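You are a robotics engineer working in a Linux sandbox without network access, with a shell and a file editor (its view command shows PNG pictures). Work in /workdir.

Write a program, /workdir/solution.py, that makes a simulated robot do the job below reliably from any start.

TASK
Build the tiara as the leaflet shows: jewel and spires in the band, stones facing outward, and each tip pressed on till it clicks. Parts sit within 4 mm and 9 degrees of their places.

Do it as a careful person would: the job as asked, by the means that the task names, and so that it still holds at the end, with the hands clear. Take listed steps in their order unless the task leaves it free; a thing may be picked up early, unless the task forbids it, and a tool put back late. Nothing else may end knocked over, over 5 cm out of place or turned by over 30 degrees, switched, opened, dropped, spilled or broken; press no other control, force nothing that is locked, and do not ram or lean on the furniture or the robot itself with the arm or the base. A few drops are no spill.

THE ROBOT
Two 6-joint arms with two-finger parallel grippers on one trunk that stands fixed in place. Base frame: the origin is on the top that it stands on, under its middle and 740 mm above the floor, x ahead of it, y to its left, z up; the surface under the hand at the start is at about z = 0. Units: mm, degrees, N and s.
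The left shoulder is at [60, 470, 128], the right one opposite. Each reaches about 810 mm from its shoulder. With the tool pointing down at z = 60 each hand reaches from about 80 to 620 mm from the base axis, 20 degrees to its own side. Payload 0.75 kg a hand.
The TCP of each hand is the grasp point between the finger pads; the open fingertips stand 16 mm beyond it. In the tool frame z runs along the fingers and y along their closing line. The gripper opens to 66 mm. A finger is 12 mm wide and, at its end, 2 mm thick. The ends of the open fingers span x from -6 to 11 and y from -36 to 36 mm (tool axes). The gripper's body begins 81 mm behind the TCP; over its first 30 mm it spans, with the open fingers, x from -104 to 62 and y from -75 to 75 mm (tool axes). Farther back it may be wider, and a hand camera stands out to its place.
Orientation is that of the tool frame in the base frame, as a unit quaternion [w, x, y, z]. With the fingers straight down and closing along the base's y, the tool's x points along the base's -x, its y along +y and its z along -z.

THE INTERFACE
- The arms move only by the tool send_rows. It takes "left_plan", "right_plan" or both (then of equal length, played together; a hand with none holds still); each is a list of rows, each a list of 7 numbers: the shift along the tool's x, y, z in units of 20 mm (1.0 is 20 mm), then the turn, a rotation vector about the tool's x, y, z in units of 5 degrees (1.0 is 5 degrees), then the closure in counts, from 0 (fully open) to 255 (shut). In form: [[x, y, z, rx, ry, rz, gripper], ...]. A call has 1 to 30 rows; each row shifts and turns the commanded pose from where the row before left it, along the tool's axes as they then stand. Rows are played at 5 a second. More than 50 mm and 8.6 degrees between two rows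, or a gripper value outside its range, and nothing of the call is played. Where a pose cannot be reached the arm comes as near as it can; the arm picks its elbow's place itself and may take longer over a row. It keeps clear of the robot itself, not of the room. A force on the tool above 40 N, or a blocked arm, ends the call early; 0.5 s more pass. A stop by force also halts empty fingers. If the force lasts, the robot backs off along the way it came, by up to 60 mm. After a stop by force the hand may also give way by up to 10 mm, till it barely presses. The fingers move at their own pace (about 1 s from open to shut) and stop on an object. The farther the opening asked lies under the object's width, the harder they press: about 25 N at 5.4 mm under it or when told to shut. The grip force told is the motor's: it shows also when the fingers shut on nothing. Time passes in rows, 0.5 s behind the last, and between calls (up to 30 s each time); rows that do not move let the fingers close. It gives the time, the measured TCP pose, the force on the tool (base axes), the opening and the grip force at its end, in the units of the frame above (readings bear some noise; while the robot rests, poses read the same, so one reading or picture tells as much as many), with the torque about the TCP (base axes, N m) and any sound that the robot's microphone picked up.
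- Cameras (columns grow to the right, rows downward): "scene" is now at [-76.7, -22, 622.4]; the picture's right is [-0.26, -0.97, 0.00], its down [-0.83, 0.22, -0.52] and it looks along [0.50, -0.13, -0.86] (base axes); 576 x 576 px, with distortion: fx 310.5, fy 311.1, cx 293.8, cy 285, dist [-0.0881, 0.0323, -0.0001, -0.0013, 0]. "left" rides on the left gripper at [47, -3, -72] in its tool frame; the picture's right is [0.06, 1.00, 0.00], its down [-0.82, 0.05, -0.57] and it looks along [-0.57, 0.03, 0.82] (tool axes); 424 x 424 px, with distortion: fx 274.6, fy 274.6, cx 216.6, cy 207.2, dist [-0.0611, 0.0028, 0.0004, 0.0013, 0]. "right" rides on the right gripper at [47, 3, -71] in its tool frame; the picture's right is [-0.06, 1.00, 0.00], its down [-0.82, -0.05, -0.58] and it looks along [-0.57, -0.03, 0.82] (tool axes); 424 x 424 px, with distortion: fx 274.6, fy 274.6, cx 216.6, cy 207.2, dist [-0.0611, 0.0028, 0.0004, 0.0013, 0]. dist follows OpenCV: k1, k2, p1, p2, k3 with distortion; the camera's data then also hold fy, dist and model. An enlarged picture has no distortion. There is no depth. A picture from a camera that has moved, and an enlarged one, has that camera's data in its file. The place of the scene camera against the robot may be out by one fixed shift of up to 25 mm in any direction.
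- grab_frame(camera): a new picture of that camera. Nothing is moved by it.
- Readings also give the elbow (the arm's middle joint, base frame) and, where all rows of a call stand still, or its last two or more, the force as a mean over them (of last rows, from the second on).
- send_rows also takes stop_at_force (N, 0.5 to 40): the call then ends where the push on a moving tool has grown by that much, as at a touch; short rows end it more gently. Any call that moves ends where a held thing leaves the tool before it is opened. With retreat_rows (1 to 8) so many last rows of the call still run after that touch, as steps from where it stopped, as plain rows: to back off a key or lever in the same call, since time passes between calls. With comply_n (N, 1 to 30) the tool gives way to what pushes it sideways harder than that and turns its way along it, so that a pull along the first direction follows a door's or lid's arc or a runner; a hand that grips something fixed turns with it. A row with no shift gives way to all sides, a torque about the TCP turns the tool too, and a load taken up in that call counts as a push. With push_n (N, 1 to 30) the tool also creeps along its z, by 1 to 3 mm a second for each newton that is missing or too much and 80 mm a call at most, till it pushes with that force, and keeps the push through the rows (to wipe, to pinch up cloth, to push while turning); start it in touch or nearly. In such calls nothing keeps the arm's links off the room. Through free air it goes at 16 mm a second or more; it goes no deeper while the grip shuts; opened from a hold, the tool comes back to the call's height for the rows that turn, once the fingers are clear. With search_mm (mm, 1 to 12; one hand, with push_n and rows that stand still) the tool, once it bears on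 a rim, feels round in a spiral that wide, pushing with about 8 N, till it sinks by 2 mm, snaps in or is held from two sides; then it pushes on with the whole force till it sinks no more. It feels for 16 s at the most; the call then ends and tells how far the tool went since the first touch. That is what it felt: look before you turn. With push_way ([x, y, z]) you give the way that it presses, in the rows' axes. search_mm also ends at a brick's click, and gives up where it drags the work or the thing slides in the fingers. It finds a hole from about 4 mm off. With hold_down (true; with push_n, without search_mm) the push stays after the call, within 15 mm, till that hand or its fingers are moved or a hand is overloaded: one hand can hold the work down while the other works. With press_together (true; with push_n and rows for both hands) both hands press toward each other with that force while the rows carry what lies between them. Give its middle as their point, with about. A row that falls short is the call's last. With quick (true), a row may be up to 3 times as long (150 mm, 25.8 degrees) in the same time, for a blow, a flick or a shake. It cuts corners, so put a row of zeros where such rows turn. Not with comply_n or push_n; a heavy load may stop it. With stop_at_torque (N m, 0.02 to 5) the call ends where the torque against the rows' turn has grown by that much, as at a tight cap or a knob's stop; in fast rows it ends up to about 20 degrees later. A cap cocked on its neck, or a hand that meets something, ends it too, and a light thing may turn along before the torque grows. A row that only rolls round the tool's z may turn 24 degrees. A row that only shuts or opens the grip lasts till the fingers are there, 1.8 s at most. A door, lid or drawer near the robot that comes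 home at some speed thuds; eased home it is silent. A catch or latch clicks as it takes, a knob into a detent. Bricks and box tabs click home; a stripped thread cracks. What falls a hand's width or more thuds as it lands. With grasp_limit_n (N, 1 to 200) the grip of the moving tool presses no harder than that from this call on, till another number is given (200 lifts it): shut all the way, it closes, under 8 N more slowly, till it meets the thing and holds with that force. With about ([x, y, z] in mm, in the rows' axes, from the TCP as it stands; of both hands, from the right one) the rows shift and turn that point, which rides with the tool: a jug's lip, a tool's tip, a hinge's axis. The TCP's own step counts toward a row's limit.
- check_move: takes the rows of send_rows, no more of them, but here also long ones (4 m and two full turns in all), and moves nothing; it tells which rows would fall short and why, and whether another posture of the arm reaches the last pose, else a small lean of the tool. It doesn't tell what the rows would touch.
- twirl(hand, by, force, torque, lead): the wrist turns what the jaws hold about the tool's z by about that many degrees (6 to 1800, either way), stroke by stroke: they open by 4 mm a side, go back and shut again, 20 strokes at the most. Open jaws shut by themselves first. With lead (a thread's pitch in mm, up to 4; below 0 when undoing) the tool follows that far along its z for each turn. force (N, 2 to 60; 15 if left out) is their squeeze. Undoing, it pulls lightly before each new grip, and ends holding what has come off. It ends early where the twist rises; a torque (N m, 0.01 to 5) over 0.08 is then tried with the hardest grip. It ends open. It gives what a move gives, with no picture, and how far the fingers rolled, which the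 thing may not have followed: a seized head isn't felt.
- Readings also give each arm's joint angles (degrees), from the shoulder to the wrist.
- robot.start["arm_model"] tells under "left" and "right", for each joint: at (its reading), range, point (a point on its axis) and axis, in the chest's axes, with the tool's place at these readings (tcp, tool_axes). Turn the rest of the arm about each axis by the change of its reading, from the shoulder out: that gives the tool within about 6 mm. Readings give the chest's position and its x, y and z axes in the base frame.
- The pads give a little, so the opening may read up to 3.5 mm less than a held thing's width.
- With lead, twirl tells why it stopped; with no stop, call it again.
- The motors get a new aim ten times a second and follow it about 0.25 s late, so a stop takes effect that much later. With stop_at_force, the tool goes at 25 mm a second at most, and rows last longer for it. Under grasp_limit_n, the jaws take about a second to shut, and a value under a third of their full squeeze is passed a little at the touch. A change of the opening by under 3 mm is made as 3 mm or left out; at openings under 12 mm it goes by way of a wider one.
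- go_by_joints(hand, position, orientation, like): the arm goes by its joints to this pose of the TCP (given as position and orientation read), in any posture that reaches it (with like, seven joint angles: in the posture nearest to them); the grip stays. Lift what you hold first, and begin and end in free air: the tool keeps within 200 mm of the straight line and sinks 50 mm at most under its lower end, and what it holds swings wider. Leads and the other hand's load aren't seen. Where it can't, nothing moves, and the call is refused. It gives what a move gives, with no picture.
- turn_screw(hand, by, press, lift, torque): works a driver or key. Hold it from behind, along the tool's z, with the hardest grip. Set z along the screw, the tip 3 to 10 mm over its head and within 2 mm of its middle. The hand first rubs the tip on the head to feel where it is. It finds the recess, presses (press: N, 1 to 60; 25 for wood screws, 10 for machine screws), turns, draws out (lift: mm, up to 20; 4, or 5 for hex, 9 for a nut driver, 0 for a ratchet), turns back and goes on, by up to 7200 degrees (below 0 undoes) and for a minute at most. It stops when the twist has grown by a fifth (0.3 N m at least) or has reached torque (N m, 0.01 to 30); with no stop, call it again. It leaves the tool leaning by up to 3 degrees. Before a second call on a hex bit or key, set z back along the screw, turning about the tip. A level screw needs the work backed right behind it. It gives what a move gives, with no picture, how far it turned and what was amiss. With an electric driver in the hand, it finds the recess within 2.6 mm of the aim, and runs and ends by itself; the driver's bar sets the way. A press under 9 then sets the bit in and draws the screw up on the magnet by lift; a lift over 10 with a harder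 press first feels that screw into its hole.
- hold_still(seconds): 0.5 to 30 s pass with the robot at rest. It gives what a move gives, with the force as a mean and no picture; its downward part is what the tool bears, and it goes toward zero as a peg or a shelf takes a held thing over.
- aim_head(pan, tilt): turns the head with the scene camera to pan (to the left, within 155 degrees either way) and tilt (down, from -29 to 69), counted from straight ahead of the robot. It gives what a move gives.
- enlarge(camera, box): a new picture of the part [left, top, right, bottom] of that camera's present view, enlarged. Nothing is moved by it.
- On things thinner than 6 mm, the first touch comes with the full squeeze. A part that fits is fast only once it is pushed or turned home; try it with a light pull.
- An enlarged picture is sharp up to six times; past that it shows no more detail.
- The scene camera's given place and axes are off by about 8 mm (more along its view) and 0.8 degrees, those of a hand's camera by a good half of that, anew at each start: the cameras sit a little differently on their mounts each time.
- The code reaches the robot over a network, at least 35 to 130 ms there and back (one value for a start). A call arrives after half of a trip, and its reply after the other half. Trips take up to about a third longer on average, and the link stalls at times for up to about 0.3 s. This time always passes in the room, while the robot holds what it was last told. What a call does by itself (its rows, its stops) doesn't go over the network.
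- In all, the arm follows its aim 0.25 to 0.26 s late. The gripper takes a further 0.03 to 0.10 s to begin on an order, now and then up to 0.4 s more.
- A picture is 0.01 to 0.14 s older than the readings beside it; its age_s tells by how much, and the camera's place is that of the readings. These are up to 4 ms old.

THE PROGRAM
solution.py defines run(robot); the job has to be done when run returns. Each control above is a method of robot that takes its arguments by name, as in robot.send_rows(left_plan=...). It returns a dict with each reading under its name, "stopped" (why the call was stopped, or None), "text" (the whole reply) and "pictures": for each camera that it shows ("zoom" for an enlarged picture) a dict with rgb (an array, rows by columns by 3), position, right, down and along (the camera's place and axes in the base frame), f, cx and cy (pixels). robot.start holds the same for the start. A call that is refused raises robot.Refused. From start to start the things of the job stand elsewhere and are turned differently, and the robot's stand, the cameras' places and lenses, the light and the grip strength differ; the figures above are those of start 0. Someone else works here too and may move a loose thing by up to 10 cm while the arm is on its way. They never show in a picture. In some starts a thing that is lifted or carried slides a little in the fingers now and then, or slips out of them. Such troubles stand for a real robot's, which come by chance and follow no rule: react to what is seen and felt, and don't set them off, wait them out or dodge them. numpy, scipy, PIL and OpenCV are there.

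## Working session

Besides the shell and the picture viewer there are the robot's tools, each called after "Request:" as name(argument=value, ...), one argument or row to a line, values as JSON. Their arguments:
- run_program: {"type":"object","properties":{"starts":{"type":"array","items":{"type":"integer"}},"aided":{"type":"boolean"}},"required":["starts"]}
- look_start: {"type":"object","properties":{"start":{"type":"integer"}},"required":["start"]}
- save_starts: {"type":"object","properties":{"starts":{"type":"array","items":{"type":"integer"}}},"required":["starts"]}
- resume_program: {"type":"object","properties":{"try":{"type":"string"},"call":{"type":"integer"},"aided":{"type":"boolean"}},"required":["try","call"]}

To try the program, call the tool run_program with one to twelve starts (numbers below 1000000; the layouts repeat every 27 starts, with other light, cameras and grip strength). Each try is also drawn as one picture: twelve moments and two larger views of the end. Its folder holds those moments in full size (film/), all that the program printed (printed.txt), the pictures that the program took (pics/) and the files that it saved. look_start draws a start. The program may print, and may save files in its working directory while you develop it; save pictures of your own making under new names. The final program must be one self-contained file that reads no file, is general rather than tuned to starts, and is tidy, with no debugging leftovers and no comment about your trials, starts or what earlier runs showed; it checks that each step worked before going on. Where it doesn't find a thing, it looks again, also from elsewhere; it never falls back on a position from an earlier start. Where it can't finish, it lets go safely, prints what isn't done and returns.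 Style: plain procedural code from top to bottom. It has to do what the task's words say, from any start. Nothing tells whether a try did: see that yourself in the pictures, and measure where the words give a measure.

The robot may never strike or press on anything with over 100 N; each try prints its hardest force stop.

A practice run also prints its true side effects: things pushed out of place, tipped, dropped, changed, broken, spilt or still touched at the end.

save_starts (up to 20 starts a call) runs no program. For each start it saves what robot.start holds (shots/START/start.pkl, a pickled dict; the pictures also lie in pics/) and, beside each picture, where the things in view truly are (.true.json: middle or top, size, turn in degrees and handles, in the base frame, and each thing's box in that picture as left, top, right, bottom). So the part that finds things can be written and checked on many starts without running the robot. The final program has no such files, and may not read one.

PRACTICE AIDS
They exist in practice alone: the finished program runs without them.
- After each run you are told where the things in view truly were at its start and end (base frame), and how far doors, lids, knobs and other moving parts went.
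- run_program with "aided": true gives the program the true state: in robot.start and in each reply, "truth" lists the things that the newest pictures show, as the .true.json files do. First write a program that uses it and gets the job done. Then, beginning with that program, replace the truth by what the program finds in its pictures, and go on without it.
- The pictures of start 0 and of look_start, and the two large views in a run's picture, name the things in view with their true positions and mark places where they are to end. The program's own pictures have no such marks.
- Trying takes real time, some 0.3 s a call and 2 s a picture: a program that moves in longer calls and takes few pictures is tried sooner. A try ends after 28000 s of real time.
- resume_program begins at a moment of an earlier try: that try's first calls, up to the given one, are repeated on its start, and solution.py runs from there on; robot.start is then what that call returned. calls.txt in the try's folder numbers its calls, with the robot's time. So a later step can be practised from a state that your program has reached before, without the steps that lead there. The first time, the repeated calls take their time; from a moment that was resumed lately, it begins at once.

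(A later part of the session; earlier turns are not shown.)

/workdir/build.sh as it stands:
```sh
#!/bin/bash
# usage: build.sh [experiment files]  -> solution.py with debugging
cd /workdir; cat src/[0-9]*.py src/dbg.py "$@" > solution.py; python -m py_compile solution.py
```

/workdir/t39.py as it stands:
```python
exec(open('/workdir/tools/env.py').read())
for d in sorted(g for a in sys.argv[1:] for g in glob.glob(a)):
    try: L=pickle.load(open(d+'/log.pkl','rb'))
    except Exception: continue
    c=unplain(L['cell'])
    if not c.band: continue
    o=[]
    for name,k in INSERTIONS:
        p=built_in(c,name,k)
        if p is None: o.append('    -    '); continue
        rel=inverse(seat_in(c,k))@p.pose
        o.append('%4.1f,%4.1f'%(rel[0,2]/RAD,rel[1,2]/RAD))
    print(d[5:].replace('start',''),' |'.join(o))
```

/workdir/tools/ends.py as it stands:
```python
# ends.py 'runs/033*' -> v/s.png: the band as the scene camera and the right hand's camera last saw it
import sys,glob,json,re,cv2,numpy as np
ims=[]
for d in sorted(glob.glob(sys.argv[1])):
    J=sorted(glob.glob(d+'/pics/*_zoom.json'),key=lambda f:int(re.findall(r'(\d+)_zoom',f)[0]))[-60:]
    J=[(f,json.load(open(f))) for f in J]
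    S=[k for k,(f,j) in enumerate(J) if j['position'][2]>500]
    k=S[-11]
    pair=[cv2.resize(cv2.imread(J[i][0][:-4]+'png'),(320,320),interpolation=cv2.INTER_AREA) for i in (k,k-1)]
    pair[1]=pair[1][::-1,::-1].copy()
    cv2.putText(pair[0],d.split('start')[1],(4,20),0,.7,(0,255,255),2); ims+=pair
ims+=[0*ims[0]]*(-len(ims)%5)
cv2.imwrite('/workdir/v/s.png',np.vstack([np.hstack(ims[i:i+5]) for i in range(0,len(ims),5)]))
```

```bash
cd /workdir && ls && wc -l src/*.py && ./build.sh && wc -l solution.py
```

```text
__pycache__
build.sh
cal1.py
cal2.py
cal3.py
cal_0.pkl
cal_10.pkl
cal_17.pkl
dyn.py
e.py
e1.py
e10.py
e11.py
e12.py
e13.py
e14.py
e2.py
e3.py
e4.py
e4b.py
e5.py
e6.py
e7.py
e8.py
e9.py
exp_base.py
final.sh
kin.py
o1.txt
o2.txt
pics
resume.sh
runs
shots
solution.py
src
src_019
src_020
src_025
src_026
src_031
src_032
src_033
start0
t1.py
t10.py
t11.py
t12.py
t13.py
t14.py
t15.py
t16.py
t17.py
t18.py
t19.py
t2.py
t20.py
t21.py
t22.py
t23.py
t24.py
t25.py
t26.py
t27.py
t28.py
t29.py
t3.py
t30.py
t31.py
t32.py
t33.py
t34.py
t35.py
t36.py
t37.py
t38.py
t39.py
t4.py
t40.py
t41.py
t42.py
t43.py
t44.py
t45.py
t46.py
t47.py
t48.py
t49.py
t5.py
t50.py
t51.py
t52.py
t53.py
t54.py
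t55.py
t56.py
t57.py
t6.py
t7.py
t8.py
t9.py
tools
v
x1.py
   102 src/00_head.py
    60 src/05_shapes.py
    71 src/06_parts.py
   193 src/10_arm.py
    91 src/20_cam.py
   162 src/30_cal.py
   128 src/40_fit.py
   141 src/50_room.py
   403 src/55_find.py
   148 src/60_move.py
   254 src/65_plan.py
    81 src/70_setup.py
   302 src/80_work.py
   191 src/90_main.py
    79 src/dbg.py
  2406 total
2406 solution.py
```

```bash
cd /workdir && diff -r src src_033 | head -80; cat final.sh; cat build.sh
```

```text
diff -r src/50_room.py src_033/50_room.py
15,20d14
< def beyond_wood(blue):
<     """Which cells of a strip, partly wood and partly white, are the white ones. The felt is far bluer than both."""
<     wood, white = min(np.percentile(blue, 12), 0), np.percentile(blue, 75)
<     return (blue > wood + max(0.68 * (white - wood), 0.15)) & (blue < white + 0.2)
< 
< 
27c21
<     paper = beyond_wood(paper)
---
>     paper = paper > 0.22
37c31
<     plaster, points = beyond_wood(plaster)[:, ::-1], points[:, ::-1]
---
>     plaster, points = plaster[:, ::-1] > 0.17, points[:, ::-1]
diff -r src/65_plan.py src_033/65_plan.py
10d9
< BLIND_LEANS = (-15, -25, -35)      # at these a tip in the fingers hides the pin below it from the hand's camera
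44,45c43
<         return [grasp_at(Z * HEAD, azimuth, sign * lean, opening,
<                          sign * 0.3 + opening / 6 - abs(lean - 20) / 60 - 3 * (sign * lean in BLIND_LEANS))
---
>         return [grasp_at(Z * HEAD, azimuth, sign * lean, opening, sign * 0.3 + opening / 6 - abs(lean - 20) / 60)
#!/bin/bash
# builds the tidy program: final.sh [out]
cd /workdir; python - "${1:-solution.py}" <<'P'
import glob,re,sys
s='\n\n\n'.join(''.join(l for l in open(f) if '#DBG' not in l).strip('\n') for f in sorted(glob.glob('src/[0-9]*.py')))+'\n'
s=re.sub(r'\n{4,}','\n\n\n',s)
open(sys.argv[1],'w').write(s); compile(s,'solution.py','exec')
P
#!/bin/bash
# usage: build.sh [experiment files]  -> solution.py with debugging
cd /workdir; cat src/[0-9]*.py src/dbg.py "$@" > solution.py; python -m py_compile solution.py
```

Request:
run_program(
  starts=[115,92,93,95,96,97,99,100,101,103],
)

```text
start 115: the program ran to its end; ended at 1541 s after 1257 calls; force stops 0; side effects: none; picture: runs/035_start115/film.png
truly, at the start (base frame, mm): tiara band middle [307.0, -164.0, 17.0], turned -90.0 degrees; front jewel middle [314.0, 92.0, 29.0], turned -94.0 degrees; shortest spire middle [311.0, -2.0, 33.0], turned -94.0 degrees; short spire middle [379.0, -7.0, 38.0], turned -94.0 degrees; medium spire middle [385.0, 87.0, 42.0], turned -94.0 degrees; tall spire middle [453.0, 83.0, 47.0], turned -94.0 degrees; tallest spire middle [322.0, 139.0, 53.0], turned -94.0 degrees; tall spire middle [456.0, 130.0, 47.0], turned -94.0 degrees; medium spire middle [382.0, 40.0, 42.0], turned -94.0 degrees; short spire middle [314.0, 45.0, 38.0], turned -94.0 degrees; shortest spire middle [388.0, 134.0, 33.0], turned -94.0 degrees; crystal tip middle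 [232.0, -364.0, 15.0], turned -121.0 degrees; pearl tip middle [163.0, -148.0, 8.0], turned 129.0 degrees; crystal tip middle [472.0, -372.0, 7.0], turned 179.0 degrees; pearl tip middle [399.0, -445.0, 16.0], turned -111.0 degrees; crystal tip middle [204.0, -122.0, 15.0], turned 140.0 degrees
truly, at the end (base frame, mm): tiara band middle [280.0, -161.0, 17.0], turned -30.0 degrees; front jewel middle [244.0, -224.0, 32.0], turned -30.0 degrees; shortest spire middle [346.0, -190.0, 36.0], turned 58.0 degrees; short spire middle [214.0, -144.0, 40.0], turned -96.0 degrees; medium spire middle [216.0, -171.0, 45.0], turned -74.0 degrees; tall spire middle [275.0, -223.0, 50.0], turned -8.0 degrees; tallest spire middle [249.0, -214.0, 56.0], turned -31.0 degrees; tall spire middle [229.0, -196.0, 50.0], turned -52.0 degrees; medium spire middle [303.0, -222.0, 45.0], turned 14.0 degrees; short spire middle [327.0, -210.0, 40.0], turned 36.0 degrees; shortest spire middle [222.0, -118.0, 36.0], turned -118.0 degrees; crystal tip middle [303.0, -222.0, 80.0], turned 105.0 degrees; pearl tip middle [275.0, -223.0, 89.0], turned -66.0 degrees; crystal tip middle [346.0, -190.0, 62.0], turned -78.0 degrees; pearl tip middle [229.0, -196.0, 89.0], turned 128.0 degrees; crystal tip middle [249.0, -214.0, 102.0], turned 137.0 degrees
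Setback: the pearl tip is not held as it was.
The tiara is built.

start 92: the program ran to its end; ended at 1441 s after 1169 calls; force stops 0; side effects: none; picture: runs/035_start92/film.png
truly, at the start (base frame, mm): tiara band middle [280.0, -235.0, 17.0], turned -81.0 degrees; front jewel middle [198.0, 31.0, 29.0], turned -86.0 degrees; shortest spire middle [207.0, -63.0, 33.0], turned -86.0 degrees; short spire middle [275.0, -58.0, 38.0], turned -86.0 degrees; medium spire middle [269.0, 35.0, 42.0], turned -86.0 degrees; tall spire middle [337.0, 40.0, 47.0], turned -86.0 degrees; tallest spire middle [199.0, 78.0, 53.0], turned -86.0 degrees; tall spire middle [333.0, 87.0, 47.0], turned -86.0 degrees; medium spire middle [272.0, -12.0, 42.0], turned -86.0 degrees; short spire middle [204.0, -16.0, 38.0], turned -86.0 degrees; shortest spire middle [266.0, 82.0, 33.0], turned -86.0 degrees; crystal tip middle [217.0, -378.0, 15.0], turned -33.0 degrees; pearl tip middle [160.0, -356.0, 8.0], turned 121.0 degrees; crystal tip middle [322.0, -569.0, 7.0], turned -98.0 degrees; pearl tip middle [389.0, -466.0, 16.0], turned -15.0 degrees; crystal tip middle [304.0, -520.0, 7.0], turned -98.0 degrees
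truly, at the end (base frame, mm): tiara band middle [287.0, -205.0, 17.0], turned -75.0 degrees; front jewel middle [217.0, -224.0, 32.0], turned -75.0 degrees; shortest spire middle [275.0, -134.0, 36.0], turned -163.0 degrees; short spire middle [287.0, -274.0, 40.0], turned -9.0 degrees; medium spire middle [260.0, -264.0, 45.0], turned -31.0 degrees; tall spire middle [240.0, -246.0, 50.0], turned -53.0 degrees; tallest spire middle [228.0, -221.0, 56.0], turned -75.0 degrees; tall spire middle [226.0, -194.0, 50.0], turned -95.0 degrees; medium spire middle [234.0, -168.0, 45.0], turned -119.0 degrees; short spire middle [252.0, -146.0, 40.0], turned -141.0 degrees; shortest spire middle [314.0, -272.0, 36.0], turned 13.0 degrees; crystal tip middle [228.0, -221.0, 102.0], turned -89.0 degrees; pearl tip middle [287.0, -274.0, 70.0], turned -117.0 degrees; crystal tip middle [275.0, -134.0, 62.0], turned -31.0 degrees; pearl tip middle [240.0, -246.0, 89.0], turned -89.0 degrees; crystal tip middle [234.0, -168.0, 80.0], turned -15.0 degrees
Setback: the right arm fell short of its goal.
The tiara is built.

start 93: the program ran to its end; ended at 1940 s after 1783 calls; force stops 0; side effects: none; picture: runs/035_start93/film.png
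truly, at the start (base frame, mm): tiara band middle [319.0, -115.0, 17.0], turned -90.0 degrees; front jewel middle [197.0, 141.0, 29.0], turned -96.0 degrees; shortest spire middle [190.0, 47.0, 33.0], turned -96.0 degrees; short spire middle [258.0, 40.0, 38.0], turned -96.0 degrees; medium spire middle [268.0, 133.0, 42.0], turned -96.0 degrees; tall spire middle [336.0, 126.0, 47.0], turned -96.0 degrees; tallest spire middle [207.0, 187.0, 53.0], turned -96.0 degrees; tall spire middle [341.0, 173.0, 47.0], turned -96.0 degrees; medium spire middle [263.0, 86.0, 42.0], turned -96.0 degrees; short spire middle [195.0, 94.0, 38.0], turned -96.0 degrees; shortest spire middle [273.0, 180.0, 33.0], turned -96.0 degrees; crystal tip middle [241.0, -412.0, 15.0], turned 1.0 degrees; pearl tip middle [488.0, -390.0, 8.0], turned -88.0 degrees; crystal tip middle [159.0, -347.0, 7.0], turned -102.0 degrees; pearl tip middle [186.0, -228.0, 8.0], turned 106.0 degrees; crystal tip middle [170.0, -94.0, 7.0], turned 109.0 degrees
truly, at the end (base frame, mm): tiara band middle [286.0, -107.0, 17.0], turned -75.0 degrees; front jewel middle [216.0, -125.0, 32.0], turned -75.0 degrees; shortest spire middle [313.0, -174.0, 36.0], turned 13.0 degrees; short spire middle [251.0, -49.0, 40.0], turned -140.0 degrees; medium spire middle [234.0, -69.0, 45.0], turned -119.0 degrees; tall spire middle [239.0, -148.0, 50.0], turned -53.0 degrees; tallest spire middle [227.0, -123.0, 56.0], turned -75.0 degrees; tall spire middle [225.0, -96.0, 50.0], turned -97.0 degrees; medium spire middle [260.0, -166.0, 45.0], turned -31.0 degrees; short spire middle [286.0, -175.0, 40.0], turned -9.0 degrees; shortest spire middle [275.0, -35.0, 36.0], turned -163.0 degrees; crystal tip middle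 [260.0, -166.0, 80.0], turned -13.0 degrees; pearl tip middle [286.0, -176.0, 70.0], turned -31.0 degrees; crystal tip middle [275.0, -35.0, 62.0], turned -29.0 degrees; pearl tip middle [239.0, -148.0, 89.0], turned -57.0 degrees; crystal tip middle [227.0, -123.0, 102.0], turned -6.0 degrees
Setback: stopped in row 7 (left hand): the held thing left the tool; the commanded pose is now the measured one.
Setback: a tallest spire lies where it cannot be gripped.
Setback: a tallest spire lies where it cannot be gripped.
Setback: no free way for the right arm.
The tiara is built.

start 95: the program ran to its end; ended at 1393 s after 1154 calls; force stops 0; side effects: none; picture: runs/035_start95/film.png
truly, at the start (base frame, mm): tiara band middle [325.0, -156.0, 17.0], turned -12.0 degrees; front jewel middle [262.0, 74.0, 29.0], turned -91.0 degrees; shortest spire middle [264.0, -20.0, 33.0], turned -91.0 degrees; short spire middle [332.0, -20.0, 38.0], turned -91.0 degrees; medium spire middle [333.0, 74.0, 42.0], turned -91.0 degrees; tall spire middle [401.0, 73.0, 47.0], turned -91.0 degrees; tallest spire middle [267.0, 121.0, 53.0], turned -91.0 degrees; tall spire middle [402.0, 120.0, 47.0], turned -91.0 degrees; medium spire middle [333.0, 27.0, 42.0], turned -91.0 degrees; short spire middle [265.0, 27.0, 38.0], turned -91.0 degrees; shortest spire middle [334.0, 121.0, 33.0], turned -91.0 degrees; crystal tip middle [146.0, -114.0, 7.0], turned -52.0 degrees; pearl tip middle [268.0, -321.0, 16.0], turned -41.0 degrees; crystal tip middle [438.0, -312.0, 7.0], turned 31.0 degrees; pearl tip middle [408.0, -393.0, 15.0], turned -52.0 degrees; crystal tip middle [480.0, -330.0, 7.0], turned -112.0 degrees
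truly, at the end (base frame, mm): tiara band middle [314.0, -161.0, 17.0], turned -60.0 degrees; front jewel middle [251.0, -197.0, 32.0], turned -60.0 degrees; shortest spire middle [286.0, -95.0, 36.0], turned -148.0 degrees; short spire middle [265.0, -114.0, 40.0], turned -126.0 degrees; medium spire middle [303.0, -225.0, 45.0], turned -16.0 degrees; tall spire middle [279.0, -212.0, 50.0], turned -39.0 degrees; tallest spire middle [261.0, -191.0, 56.0], turned -61.0 degrees; tall spire middle [252.0, -165.0, 50.0], turned -82.0 degrees; medium spire middle [254.0, -138.0, 45.0], turned -104.0 degrees; short spire middle [330.0, -228.0, 40.0], turned 6.0 degrees; shortest spire middle [357.0, -220.0, 36.0], turned 28.0 degrees; crystal tip middle [303.0, -225.0, 80.0], turned -74.0 degrees; pearl tip middle [279.0, -212.0, 89.0], turned -40.0 degrees; crystal tip middle [286.0, -95.0, 62.0], turned -9.0 degrees; pearl tip middle [265.0, -114.0, 70.0], turned 46.0 degrees; crystal tip middle [261.0, -191.0, 102.0], turned -174.0 degrees
The tiara is built.

start 96: the program ran to its end; ended at 1487 s after 1214 calls; force stops 0; side effects: none; picture: runs/035_start96/film.png
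truly, at the start (base frame, mm): tiara band middle [236.0, -119.0, 17.0], turned -174.0 degrees; front jewel middle [267.0, 128.0, 29.0], turned -91.0 degrees; shortest spire middle [269.0, 34.0, 33.0], turned -91.0 degrees; short spire middle [337.0, 33.0, 38.0], turned -91.0 degrees; medium spire middle [338.0, 127.0, 42.0], turned -91.0 degrees; tall spire middle [406.0, 126.0, 47.0], turned -91.0 degrees; tallest spire middle [273.0, 175.0, 53.0], turned -91.0 degrees; tall spire middle [407.0, 173.0, 47.0], turned -91.0 degrees; medium spire middle [337.0, 80.0, 42.0], turned -91.0 degrees; short spire middle [269.0, 81.0, 38.0], turned -91.0 degrees; shortest spire middle [339.0, 174.0, 33.0], turned -91.0 degrees; crystal tip middle [161.0, -330.0, 15.0], turned -52.0 degrees; pearl tip middle [250.0, -427.0, 8.0], turned 118.0 degrees; crystal tip middle [220.0, -243.0, 15.0], turned -80.0 degrees; pearl tip middle [210.0, -425.0, 8.0], turned -111.0 degrees; crystal tip middle [100.0, -125.0, 7.0], turned 2.0 degrees
truly, at the end (base frame, mm): tiara band middle [263.0, -106.0, 17.0], turned -62.0 degrees; front jewel middle [199.0, -141.0, 32.0], turned -62.0 degrees; shortest spire middle [304.0, -166.0, 36.0], turned 26.0 degrees; short spire middle [216.0, -58.0, 40.0], turned -128.0 degrees; medium spire middle [204.0, -81.0, 45.0], turned -106.0 degrees; tall spire middle [227.0, -157.0, 50.0], turned -40.0 degrees; tallest spire middle [209.0, -135.0, 56.0], turned -62.0 degrees; tall spire middle [201.0, -109.0, 50.0], turned -82.0 degrees; medium spire middle [251.0, -170.0, 45.0], turned -18.0 degrees; short spire middle [278.0, -173.0, 40.0], turned 4.0 degrees; shortest spire middle [236.0, -39.0, 36.0], turned -150.0 degrees; crystal tip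 middle [236.0, -39.0, 62.0], turned -57.0 degrees; pearl tip middle [227.0, -157.0, 89.0], turned 134.0 degrees; crystal tip middle [251.0, -170.0, 80.0], turned -70.0 degrees; pearl tip middle [216.0, -58.0, 70.0], turned 134.0 degrees; crystal tip middle [304.0, -166.0, 62.0], turned -76.0 degrees
The tiara is built.

start 97: the program ran to its end; ended at 1434 s after 1165 calls; force stops 0; side effects: none; picture: runs/035_start97/film.png
truly, at the start (base frame, mm): tiara band middle [378.0, -125.0, 17.0], turned -98.0 degrees; front jewel middle [232.0, 136.0, 29.0], turned -93.0 degrees; shortest spire middle [230.0, 42.0, 33.0], turned -93.0 degrees; short spire middle [298.0, 38.0, 38.0], turned -93.0 degrees; medium spire middle [303.0, 132.0, 42.0], turned -93.0 degrees; tall spire middle [371.0, 128.0, 47.0], turned -93.0 degrees; tallest spire middle [239.0, 182.0, 53.0], turned -93.0 degrees; tall spire middle [373.0, 175.0, 47.0], turned -93.0 degrees; medium spire middle [300.0, 85.0, 42.0], turned -93.0 degrees; short spire middle [233.0, 89.0, 38.0], turned -93.0 degrees; shortest spire middle [305.0, 179.0, 33.0], turned -93.0 degrees; crystal tip middle [388.0, -459.0, 7.0], turned 4.0 degrees; pearl tip middle [205.0, -425.0, 8.0], turned -33.0 degrees; crystal tip middle [449.0, -250.0, 7.0], turned -80.0 degrees; pearl tip middle [265.0, -315.0, 16.0], turned -53.0 degrees; crystal tip middle [202.0, -231.0, 7.0], turned 110.0 degrees
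truly, at the end (base frame, mm): tiara band middle [288.0, -109.0, 17.0], turned -60.0 degrees; front jewel middle [225.0, -146.0, 32.0], turned -60.0 degrees; shortest spire middle [331.0, -167.0, 36.0], turned 28.0 degrees; short spire middle [240.0, -61.0, 40.0], turned -127.0 degrees; medium spire middle [228.0, -86.0, 45.0], turned -104.0 degrees; tall spire middle [253.0, -161.0, 50.0], turned -38.0 degrees; tallest spire middle [235.0, -140.0, 56.0], turned -60.0 degrees; tall spire middle [226.0, -114.0, 50.0], turned -83.0 degrees; medium spire middle [278.0, -173.0, 45.0], turned -15.0 degrees; short spire middle [305.0, -176.0, 40.0], turned 5.0 degrees; shortest spire middle [260.0, -43.0, 36.0], turned -149.0 degrees; crystal tip middle [235.0, -140.0, 102.0], turned -149.0 degrees; pearl tip middle [240.0, -61.0, 70.0], turned 58.0 degrees; crystal tip middle [331.0, -167.0, 62.0], turned -72.0 degrees; pearl tip middle [253.0, -161.0, 89.0], turned -51.0 degrees; crystal tip middle [260.0, -43.0, 62.0], turned -17.0 degrees
The tiara is built.

start 99: the program ran to its end; ended at 1467 s after 1166 calls; force stops 0; side effects: none; picture: runs/035_start99/film.png
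truly, at the start (base frame, mm): tiara band middle [410.0, -155.0, 17.0], turned -76.0 degrees; front jewel middle [241.0, 80.0, 29.0], turned -92.0 degrees; shortest spire middle [240.0, -14.0, 33.0], turned -92.0 degrees; short spire middle [308.0, -17.0, 38.0], turned -92.0 degrees; medium spire middle [312.0, 77.0, 42.0], turned -92.0 degrees; tall spire middle [380.0, 74.0, 47.0], turned -92.0 degrees; tallest spire middle [248.0, 127.0, 53.0], turned -92.0 degrees; tall spire middle [382.0, 121.0, 47.0], turned -92.0 degrees; medium spire middle [310.0, 30.0, 42.0], turned -92.0 degrees; short spire middle [242.0, 33.0, 38.0], turned -92.0 degrees; shortest spire middle [314.0, 124.0, 33.0], turned -92.0 degrees; crystal tip middle [223.0, -318.0, 15.0], turned -178.0 degrees; pearl tip middle [182.0, -186.0, 8.0], turned -179.0 degrees; crystal tip middle [219.0, -458.0, 9.0], turned -73.0 degrees; pearl tip middle [378.0, -296.0, 16.0], turned -14.0 degrees; crystal tip middle [345.0, -308.0, 15.0], turned -119.0 degrees
truly, at the end (base frame, mm): tiara band middle [288.0, -158.0, 17.0], turned -60.0 degrees; front jewel middle [224.0, -193.0, 32.0], turned -60.0 degrees; shortest spire middle [259.0, -90.0, 36.0], turned -148.0 degrees; short spire middle [239.0, -109.0, 40.0], turned -128.0 degrees; medium spire middle [227.0, -134.0, 45.0], turned -105.0 degrees; tall spire middle [252.0, -208.0, 50.0], turned -38.0 degrees; tallest spire middle [234.0, -187.0, 56.0], turned -60.0 degrees; tall spire middle [226.0, -161.0, 50.0], turned -82.0 degrees; medium spire middle [276.0, -221.0, 45.0], turned -17.0 degrees; short spire middle [304.0, -224.0, 40.0], turned 5.0 degrees; shortest spire middle [330.0, -216.0, 36.0], turned 28.0 degrees; crystal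 tip middle [259.0, -90.0, 62.0], turned -28.0 degrees; pearl tip middle [226.0, -161.0, 89.0], turned 168.0 degrees; crystal tip middle [227.0, -134.0, 80.0], turned 91.0 degrees; pearl tip middle [252.0, -208.0, 89.0], turned -14.0 degrees; crystal tip middle [330.0, -216.0, 62.0], turned -104.0 degrees
The tiara is built.

start 100: the program ran to its end; ended at 1660 s after 1361 calls; force stops 0; side effects: none; picture: runs/035_start100/film.png
truly, at the start (base frame, mm): tiara band middle [282.0, -102.0, 17.0], turned -80.0 degrees; front jewel middle [123.0, 139.0, 29.0], turned -94.0 degrees; shortest spire middle [120.0, 45.0, 33.0], turned -94.0 degrees; short spire middle [188.0, 41.0, 38.0], turned -94.0 degrees; medium spire middle [194.0, 134.0, 42.0], turned -94.0 degrees; tall spire middle [262.0, 130.0, 47.0], turned -94.0 degrees; tallest spire middle [131.0, 186.0, 53.0], turned -94.0 degrees; tall spire middle [265.0, 177.0, 47.0], turned -94.0 degrees; medium spire middle [191.0, 87.0, 42.0], turned -94.0 degrees; short spire middle [123.0, 92.0, 38.0], turned -94.0 degrees; shortest spire middle [197.0, 181.0, 33.0], turned -94.0 degrees; crystal tip middle [130.0, -220.0, 7.0], turned -89.0 degrees; pearl tip middle [419.0, -267.0, 8.0], turned -71.0 degrees; crystal tip middle [119.0, -134.0, 7.0], turned -57.0 degrees; pearl tip middle [147.0, -269.0, 8.0], turned 71.0 degrees; crystal tip middle [241.0, -412.0, 7.0], turned 80.0 degrees
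truly, at the end (base frame, mm): tiara band middle [265.0, -107.0, 17.0], turned -75.0 degrees; front jewel middle [195.0, -125.0, 32.0], turned -75.0 degrees; shortest spire middle [255.0, -35.0, 36.0], turned -163.0 degrees; short spire middle [264.0, -175.0, 40.0], turned -9.0 degrees; medium spire middle [213.0, -69.0, 45.0], turned -119.0 degrees; tall spire middle [218.0, -147.0, 50.0], turned -53.0 degrees; tallest spire middle [206.0, -122.0, 56.0], turned -75.0 degrees; tall spire middle [204.0, -95.0, 50.0], turned -97.0 degrees; medium spire middle [239.0, -165.0, 45.0], turned -31.0 degrees; short spire middle [231.0, -48.0, 40.0], turned -141.0 degrees; shortest spire middle [292.0, -174.0, 36.0], turned 13.0 degrees; crystal tip middle [206.0, -122.0, 102.0], turned 12.0 degrees; pearl tip middle [264.0, -175.0, 70.0], turned 125.0 degrees; crystal tip middle [255.0, -35.0, 62.0], turned 12.0 degrees; pearl tip middle [204.0, -95.0, 89.0], turned -154.0 degrees; crystal tip middle [213.0, -69.0, 80.0], turned -177.0 degrees
Setback: the crystal tip is not where it was.
The tiara is built.

start 101: the program ran to its end; ended at 1508 s after 1245 calls; force stops 0; side effects: none; picture: runs/035_start101/film.png
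truly, at the start (base frame, mm): tiara band middle [259.0, -89.0, 17.0], turned 180.0 degrees; front jewel middle [200.0, 122.0, 29.0], turned -89.0 degrees; shortest spire middle [206.0, 28.0, 33.0], turned -89.0 degrees; short spire middle [274.0, 30.0, 38.0], turned -89.0 degrees; medium spire middle [272.0, 123.0, 42.0], turned -89.0 degrees; tall spire middle [340.0, 125.0, 47.0], turned -89.0 degrees; tallest spire middle [204.0, 169.0, 53.0], turned -89.0 degrees; tall spire middle [338.0, 172.0, 47.0], turned -89.0 degrees; medium spire middle [273.0, 77.0, 42.0], turned -89.0 degrees; short spire middle [205.0, 75.0, 38.0], turned -89.0 degrees; shortest spire middle [270.0, 170.0, 33.0], turned -89.0 degrees; crystal tip middle [411.0, -186.0, 7.0], turned 103.0 degrees; pearl tip middle [402.0, -94.0, 8.0], turned 8.0 degrees; crystal tip middle [132.0, -356.0, 7.0], turned -143.0 degrees; pearl tip middle [297.0, -296.0, 16.0], turned 175.0 degrees; crystal tip middle [395.0, -412.0, 7.0], turned 4.0 degrees
truly, at the end (base frame, mm): tiara band middle [239.0, -108.0, 17.0], turned -46.0 degrees; front jewel middle [186.0, -159.0, 32.0], turned -46.0 degrees; shortest spire middle [295.0, -155.0, 36.0], turned 42.0 degrees; short spire middle [271.0, -169.0, 40.0], turned 20.0 degrees; medium spire middle [244.0, -173.0, 45.0], turned -2.0 degrees; tall spire middle [217.0, -167.0, 50.0], turned -24.0 degrees; tallest spire middle [195.0, -150.0, 56.0], turned -46.0 degrees; tall spire middle [180.0, -127.0, 50.0], turned -68.0 degrees; medium spire middle [175.0, -100.0, 45.0], turned -92.0 degrees; short spire middle [180.0, -73.0, 40.0], turned -112.0 degrees; shortest spire middle [196.0, -51.0, 36.0], turned -135.0 degrees; crystal tip middle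 [196.0, -51.0, 62.0], turned 169.0 degrees; pearl tip middle [180.0, -127.0, 89.0], turned -95.0 degrees; crystal tip middle [295.0, -155.0, 62.0], turned -88.0 degrees; pearl tip middle [217.0, -167.0, 89.0], turned -178.0 degrees; crystal tip middle [244.0, -173.0, 80.0], turned -42.0 degrees
Setback: the crystal tip is not where it was.
The tiara is built.

start 103: the program ran to its end; ended at 1483 s after 1244 calls; force stops 0; side effects: none; picture: runs/035_start103/film.png
truly, at the start (base frame, mm): tiara band middle [250.0, -130.0, 17.0], turned -18.0 degrees; front jewel middle [195.0, 136.0, 29.0], turned -91.0 degrees; shortest spire middle [197.0, 42.0, 33.0], turned -91.0 degrees; short spire middle [264.0, 40.0, 38.0], turned -91.0 degrees; medium spire middle [266.0, 134.0, 42.0], turned -91.0 degrees; tall spire middle [334.0, 133.0, 47.0], turned -91.0 degrees; tallest spire middle [201.0, 183.0, 53.0], turned -91.0 degrees; tall spire middle [335.0, 180.0, 47.0], turned -91.0 degrees; medium spire middle [265.0, 87.0, 42.0], turned -91.0 degrees; short spire middle [197.0, 89.0, 38.0], turned -91.0 degrees; shortest spire middle [267.0, 181.0, 33.0], turned -91.0 degrees; crystal tip middle [258.0, -412.0, 7.0], turned 77.0 degrees; pearl tip middle [357.0, -438.0, 7.0], turned -171.0 degrees; crystal tip middle [421.0, -251.0, 7.0], turned -177.0 degrees; pearl tip middle [373.0, -439.0, 8.0], turned -128.0 degrees; crystal tip middle [294.0, -418.0, 7.0], turned -72.0 degrees
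truly, at the end (base frame, mm): tiara band middle [263.0, -105.0, 17.0], turned -76.0 degrees; front jewel middle [193.0, -123.0, 32.0], turned -75.0 degrees; shortest spire middle [289.0, -173.0, 36.0], turned 12.0 degrees; short spire middle [261.0, -173.0, 40.0], turned -10.0 degrees; medium spire middle [211.0, -67.0, 45.0], turned -120.0 degrees; tall spire middle [216.0, -146.0, 50.0], turned -53.0 degrees; tallest spire middle [204.0, -120.0, 56.0], turned -76.0 degrees; tall spire middle [203.0, -93.0, 50.0], turned -98.0 degrees; medium spire middle [236.0, -164.0, 45.0], turned -31.0 degrees; short spire middle [229.0, -46.0, 40.0], turned -142.0 degrees; shortest spire middle [253.0, -33.0, 36.0], turned -163.0 degrees; crystal tip middle [236.0, -164.0, 80.0], turned -105.0 degrees; pearl tip middle [229.0, -46.0, 70.0], turned -152.0 degrees; crystal tip middle [204.0, -120.0, 102.0], turned -16.0 degrees; pearl tip middle [261.0, -173.0, 70.0], turned 20.0 degrees; crystal tip middle [289.0, -173.0, 62.0], turned -179.0 degrees
Setback: the crystal tip is not where it was.
The tiara is built.
```

```bash
cd /workdir && export OMP_NUM_THREADS=1 && cp -r src src_035 && python tools/ends.py 'runs/035*' && python t39.py 'runs/035*' | tail -15; for r in runs/035*; do echo $r; grep -hE "TROUBLE|STOP|LACK" $r/notes.txt | cut -c1-200; done
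```

```text
035_100  0.4,-1.4 | 0.4,-0.1 | 0.3, 0.1 |-0.3, 1.0 | 1.1, 0.4 |-0.5,-0.4 | 1.3,-0.0 | 0.5, 0.3 | 0.3,-0.5 | 0.8, 0.1
035_101  0.0,-0.7 | 0.3, 0.1 |-1.6,-0.2 | 0.3, 0.4 | 0.1,-0.4 |-0.9, 1.6 |-0.2, 0.1 |-0.1,-0.2 |-0.2, 0.2 | 0.1, 0.0
035_103 -0.2,-2.0 | 0.1,-0.0 |-0.0, 0.3 |-0.5, 0.4 | 0.3, 0.5 |-0.1,-0.3 | 0.5, 0.1 | 0.4,-0.3 |-0.2,-0.4 | 0.4,-0.2
035_115 -1.3,-0.0 | 0.3, 0.2 | 0.3,-0.3 | 0.3, 0.1 |-0.3,-0.1 | 0.3, 0.0 |-0.1,-0.0 |-0.2, 0.6 |-0.1,-0.4 |-0.9, 0.4
035_92 -0.5,-2.4 | 0.1,-0.4 |-0.2, 0.2 |-0.5, 0.3 | 0.1, 0.0 | 0.1,-0.2 | 0.4,-0.5 | 0.3,-0.4 |-0.6,-0.6 | 0.9,-0.4
035_93 -0.3,-1.1 | 0.6,-0.2 | 0.5, 0.1 |-0.7, 1.2 | 1.2, 0.1 | 0.6, 0.1 | 1.3,-0.3 | 0.3, 0.6 |-0.8,-0.5 |-0.0, 0.2
035_95 -1.0, 0.5 |-0.2,-0.3 | 0.2,-0.1 | 0.7,-0.6 |-0.3,-0.4 |-0.4, 0.4 |-0.6,-0.1 | 0.3,-0.2 |-0.1,-0.1 | 0.5,-0.2
035_96 -0.3,-0.4 | 0.3,-0.1 | 0.4, 0.1 | 0.4, 0.3 | 1.2, 0.3 | 0.1, 0.4 |-0.1,-0.6 | 0.3, 0.0 |-0.4, 0.3 | 0.4, 0.4
035_97  0.7,-2.3 | 0.2,-0.3 | 0.5,-0.0 | 0.4, 0.6 | 0.1,-0.5 | 0.7,-0.2 |-0.1,-0.8 | 0.4, 0.5 |-0.1,-0.0 | 0.4, 0.3
035_99 -0.1,-0.6 | 0.2,-0.4 | 0.2,-0.1 | 0.3, 0.1 | 0.5,-0.2 |-0.3, 0.5 |-0.9,-0.7 | 0.3,-0.0 |-0.6, 0.1 | 0.4, 0.1
runs/035_start100
[117 v79] LACK [] [1, 0]
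[200 v125] LACK [] [0, 0]
[940 v397] TROUBLE the crystal tip is not where it was
runs/035_start101
[641 v300] TROUBLE the crystal tip is not where it was
runs/035_start103
[764 v329] TROUBLE the crystal tip is not where it was
runs/035_start115
[962 v387] TROUBLE the pearl tip is not held as it was
runs/035_start92
[307 v144] TROUBLE the right arm fell short of its goal
runs/035_start93
[193 v101] STOP stopped in row 7 (left hand): the held thing left the tool; the commanded pose is now the measured one
[194 v101] TROUBLE stopped in row 7 (left hand): the held thing left the tool; the commanded pose is now the measured one
[273 v177] TROUBLE a tallest spire lies where it cannot be gripped
[351 v255] LACK [] [0, 0]
[457 v326] LACK [] [0, 0]
[457 v326] TROUBLE a tallest spire lies where it cannot be gripped
[1313 v759] TROUBLE no free way for the right arm
runs/035_start95
runs/035_start96
runs/035_start97
runs/035_start99
```

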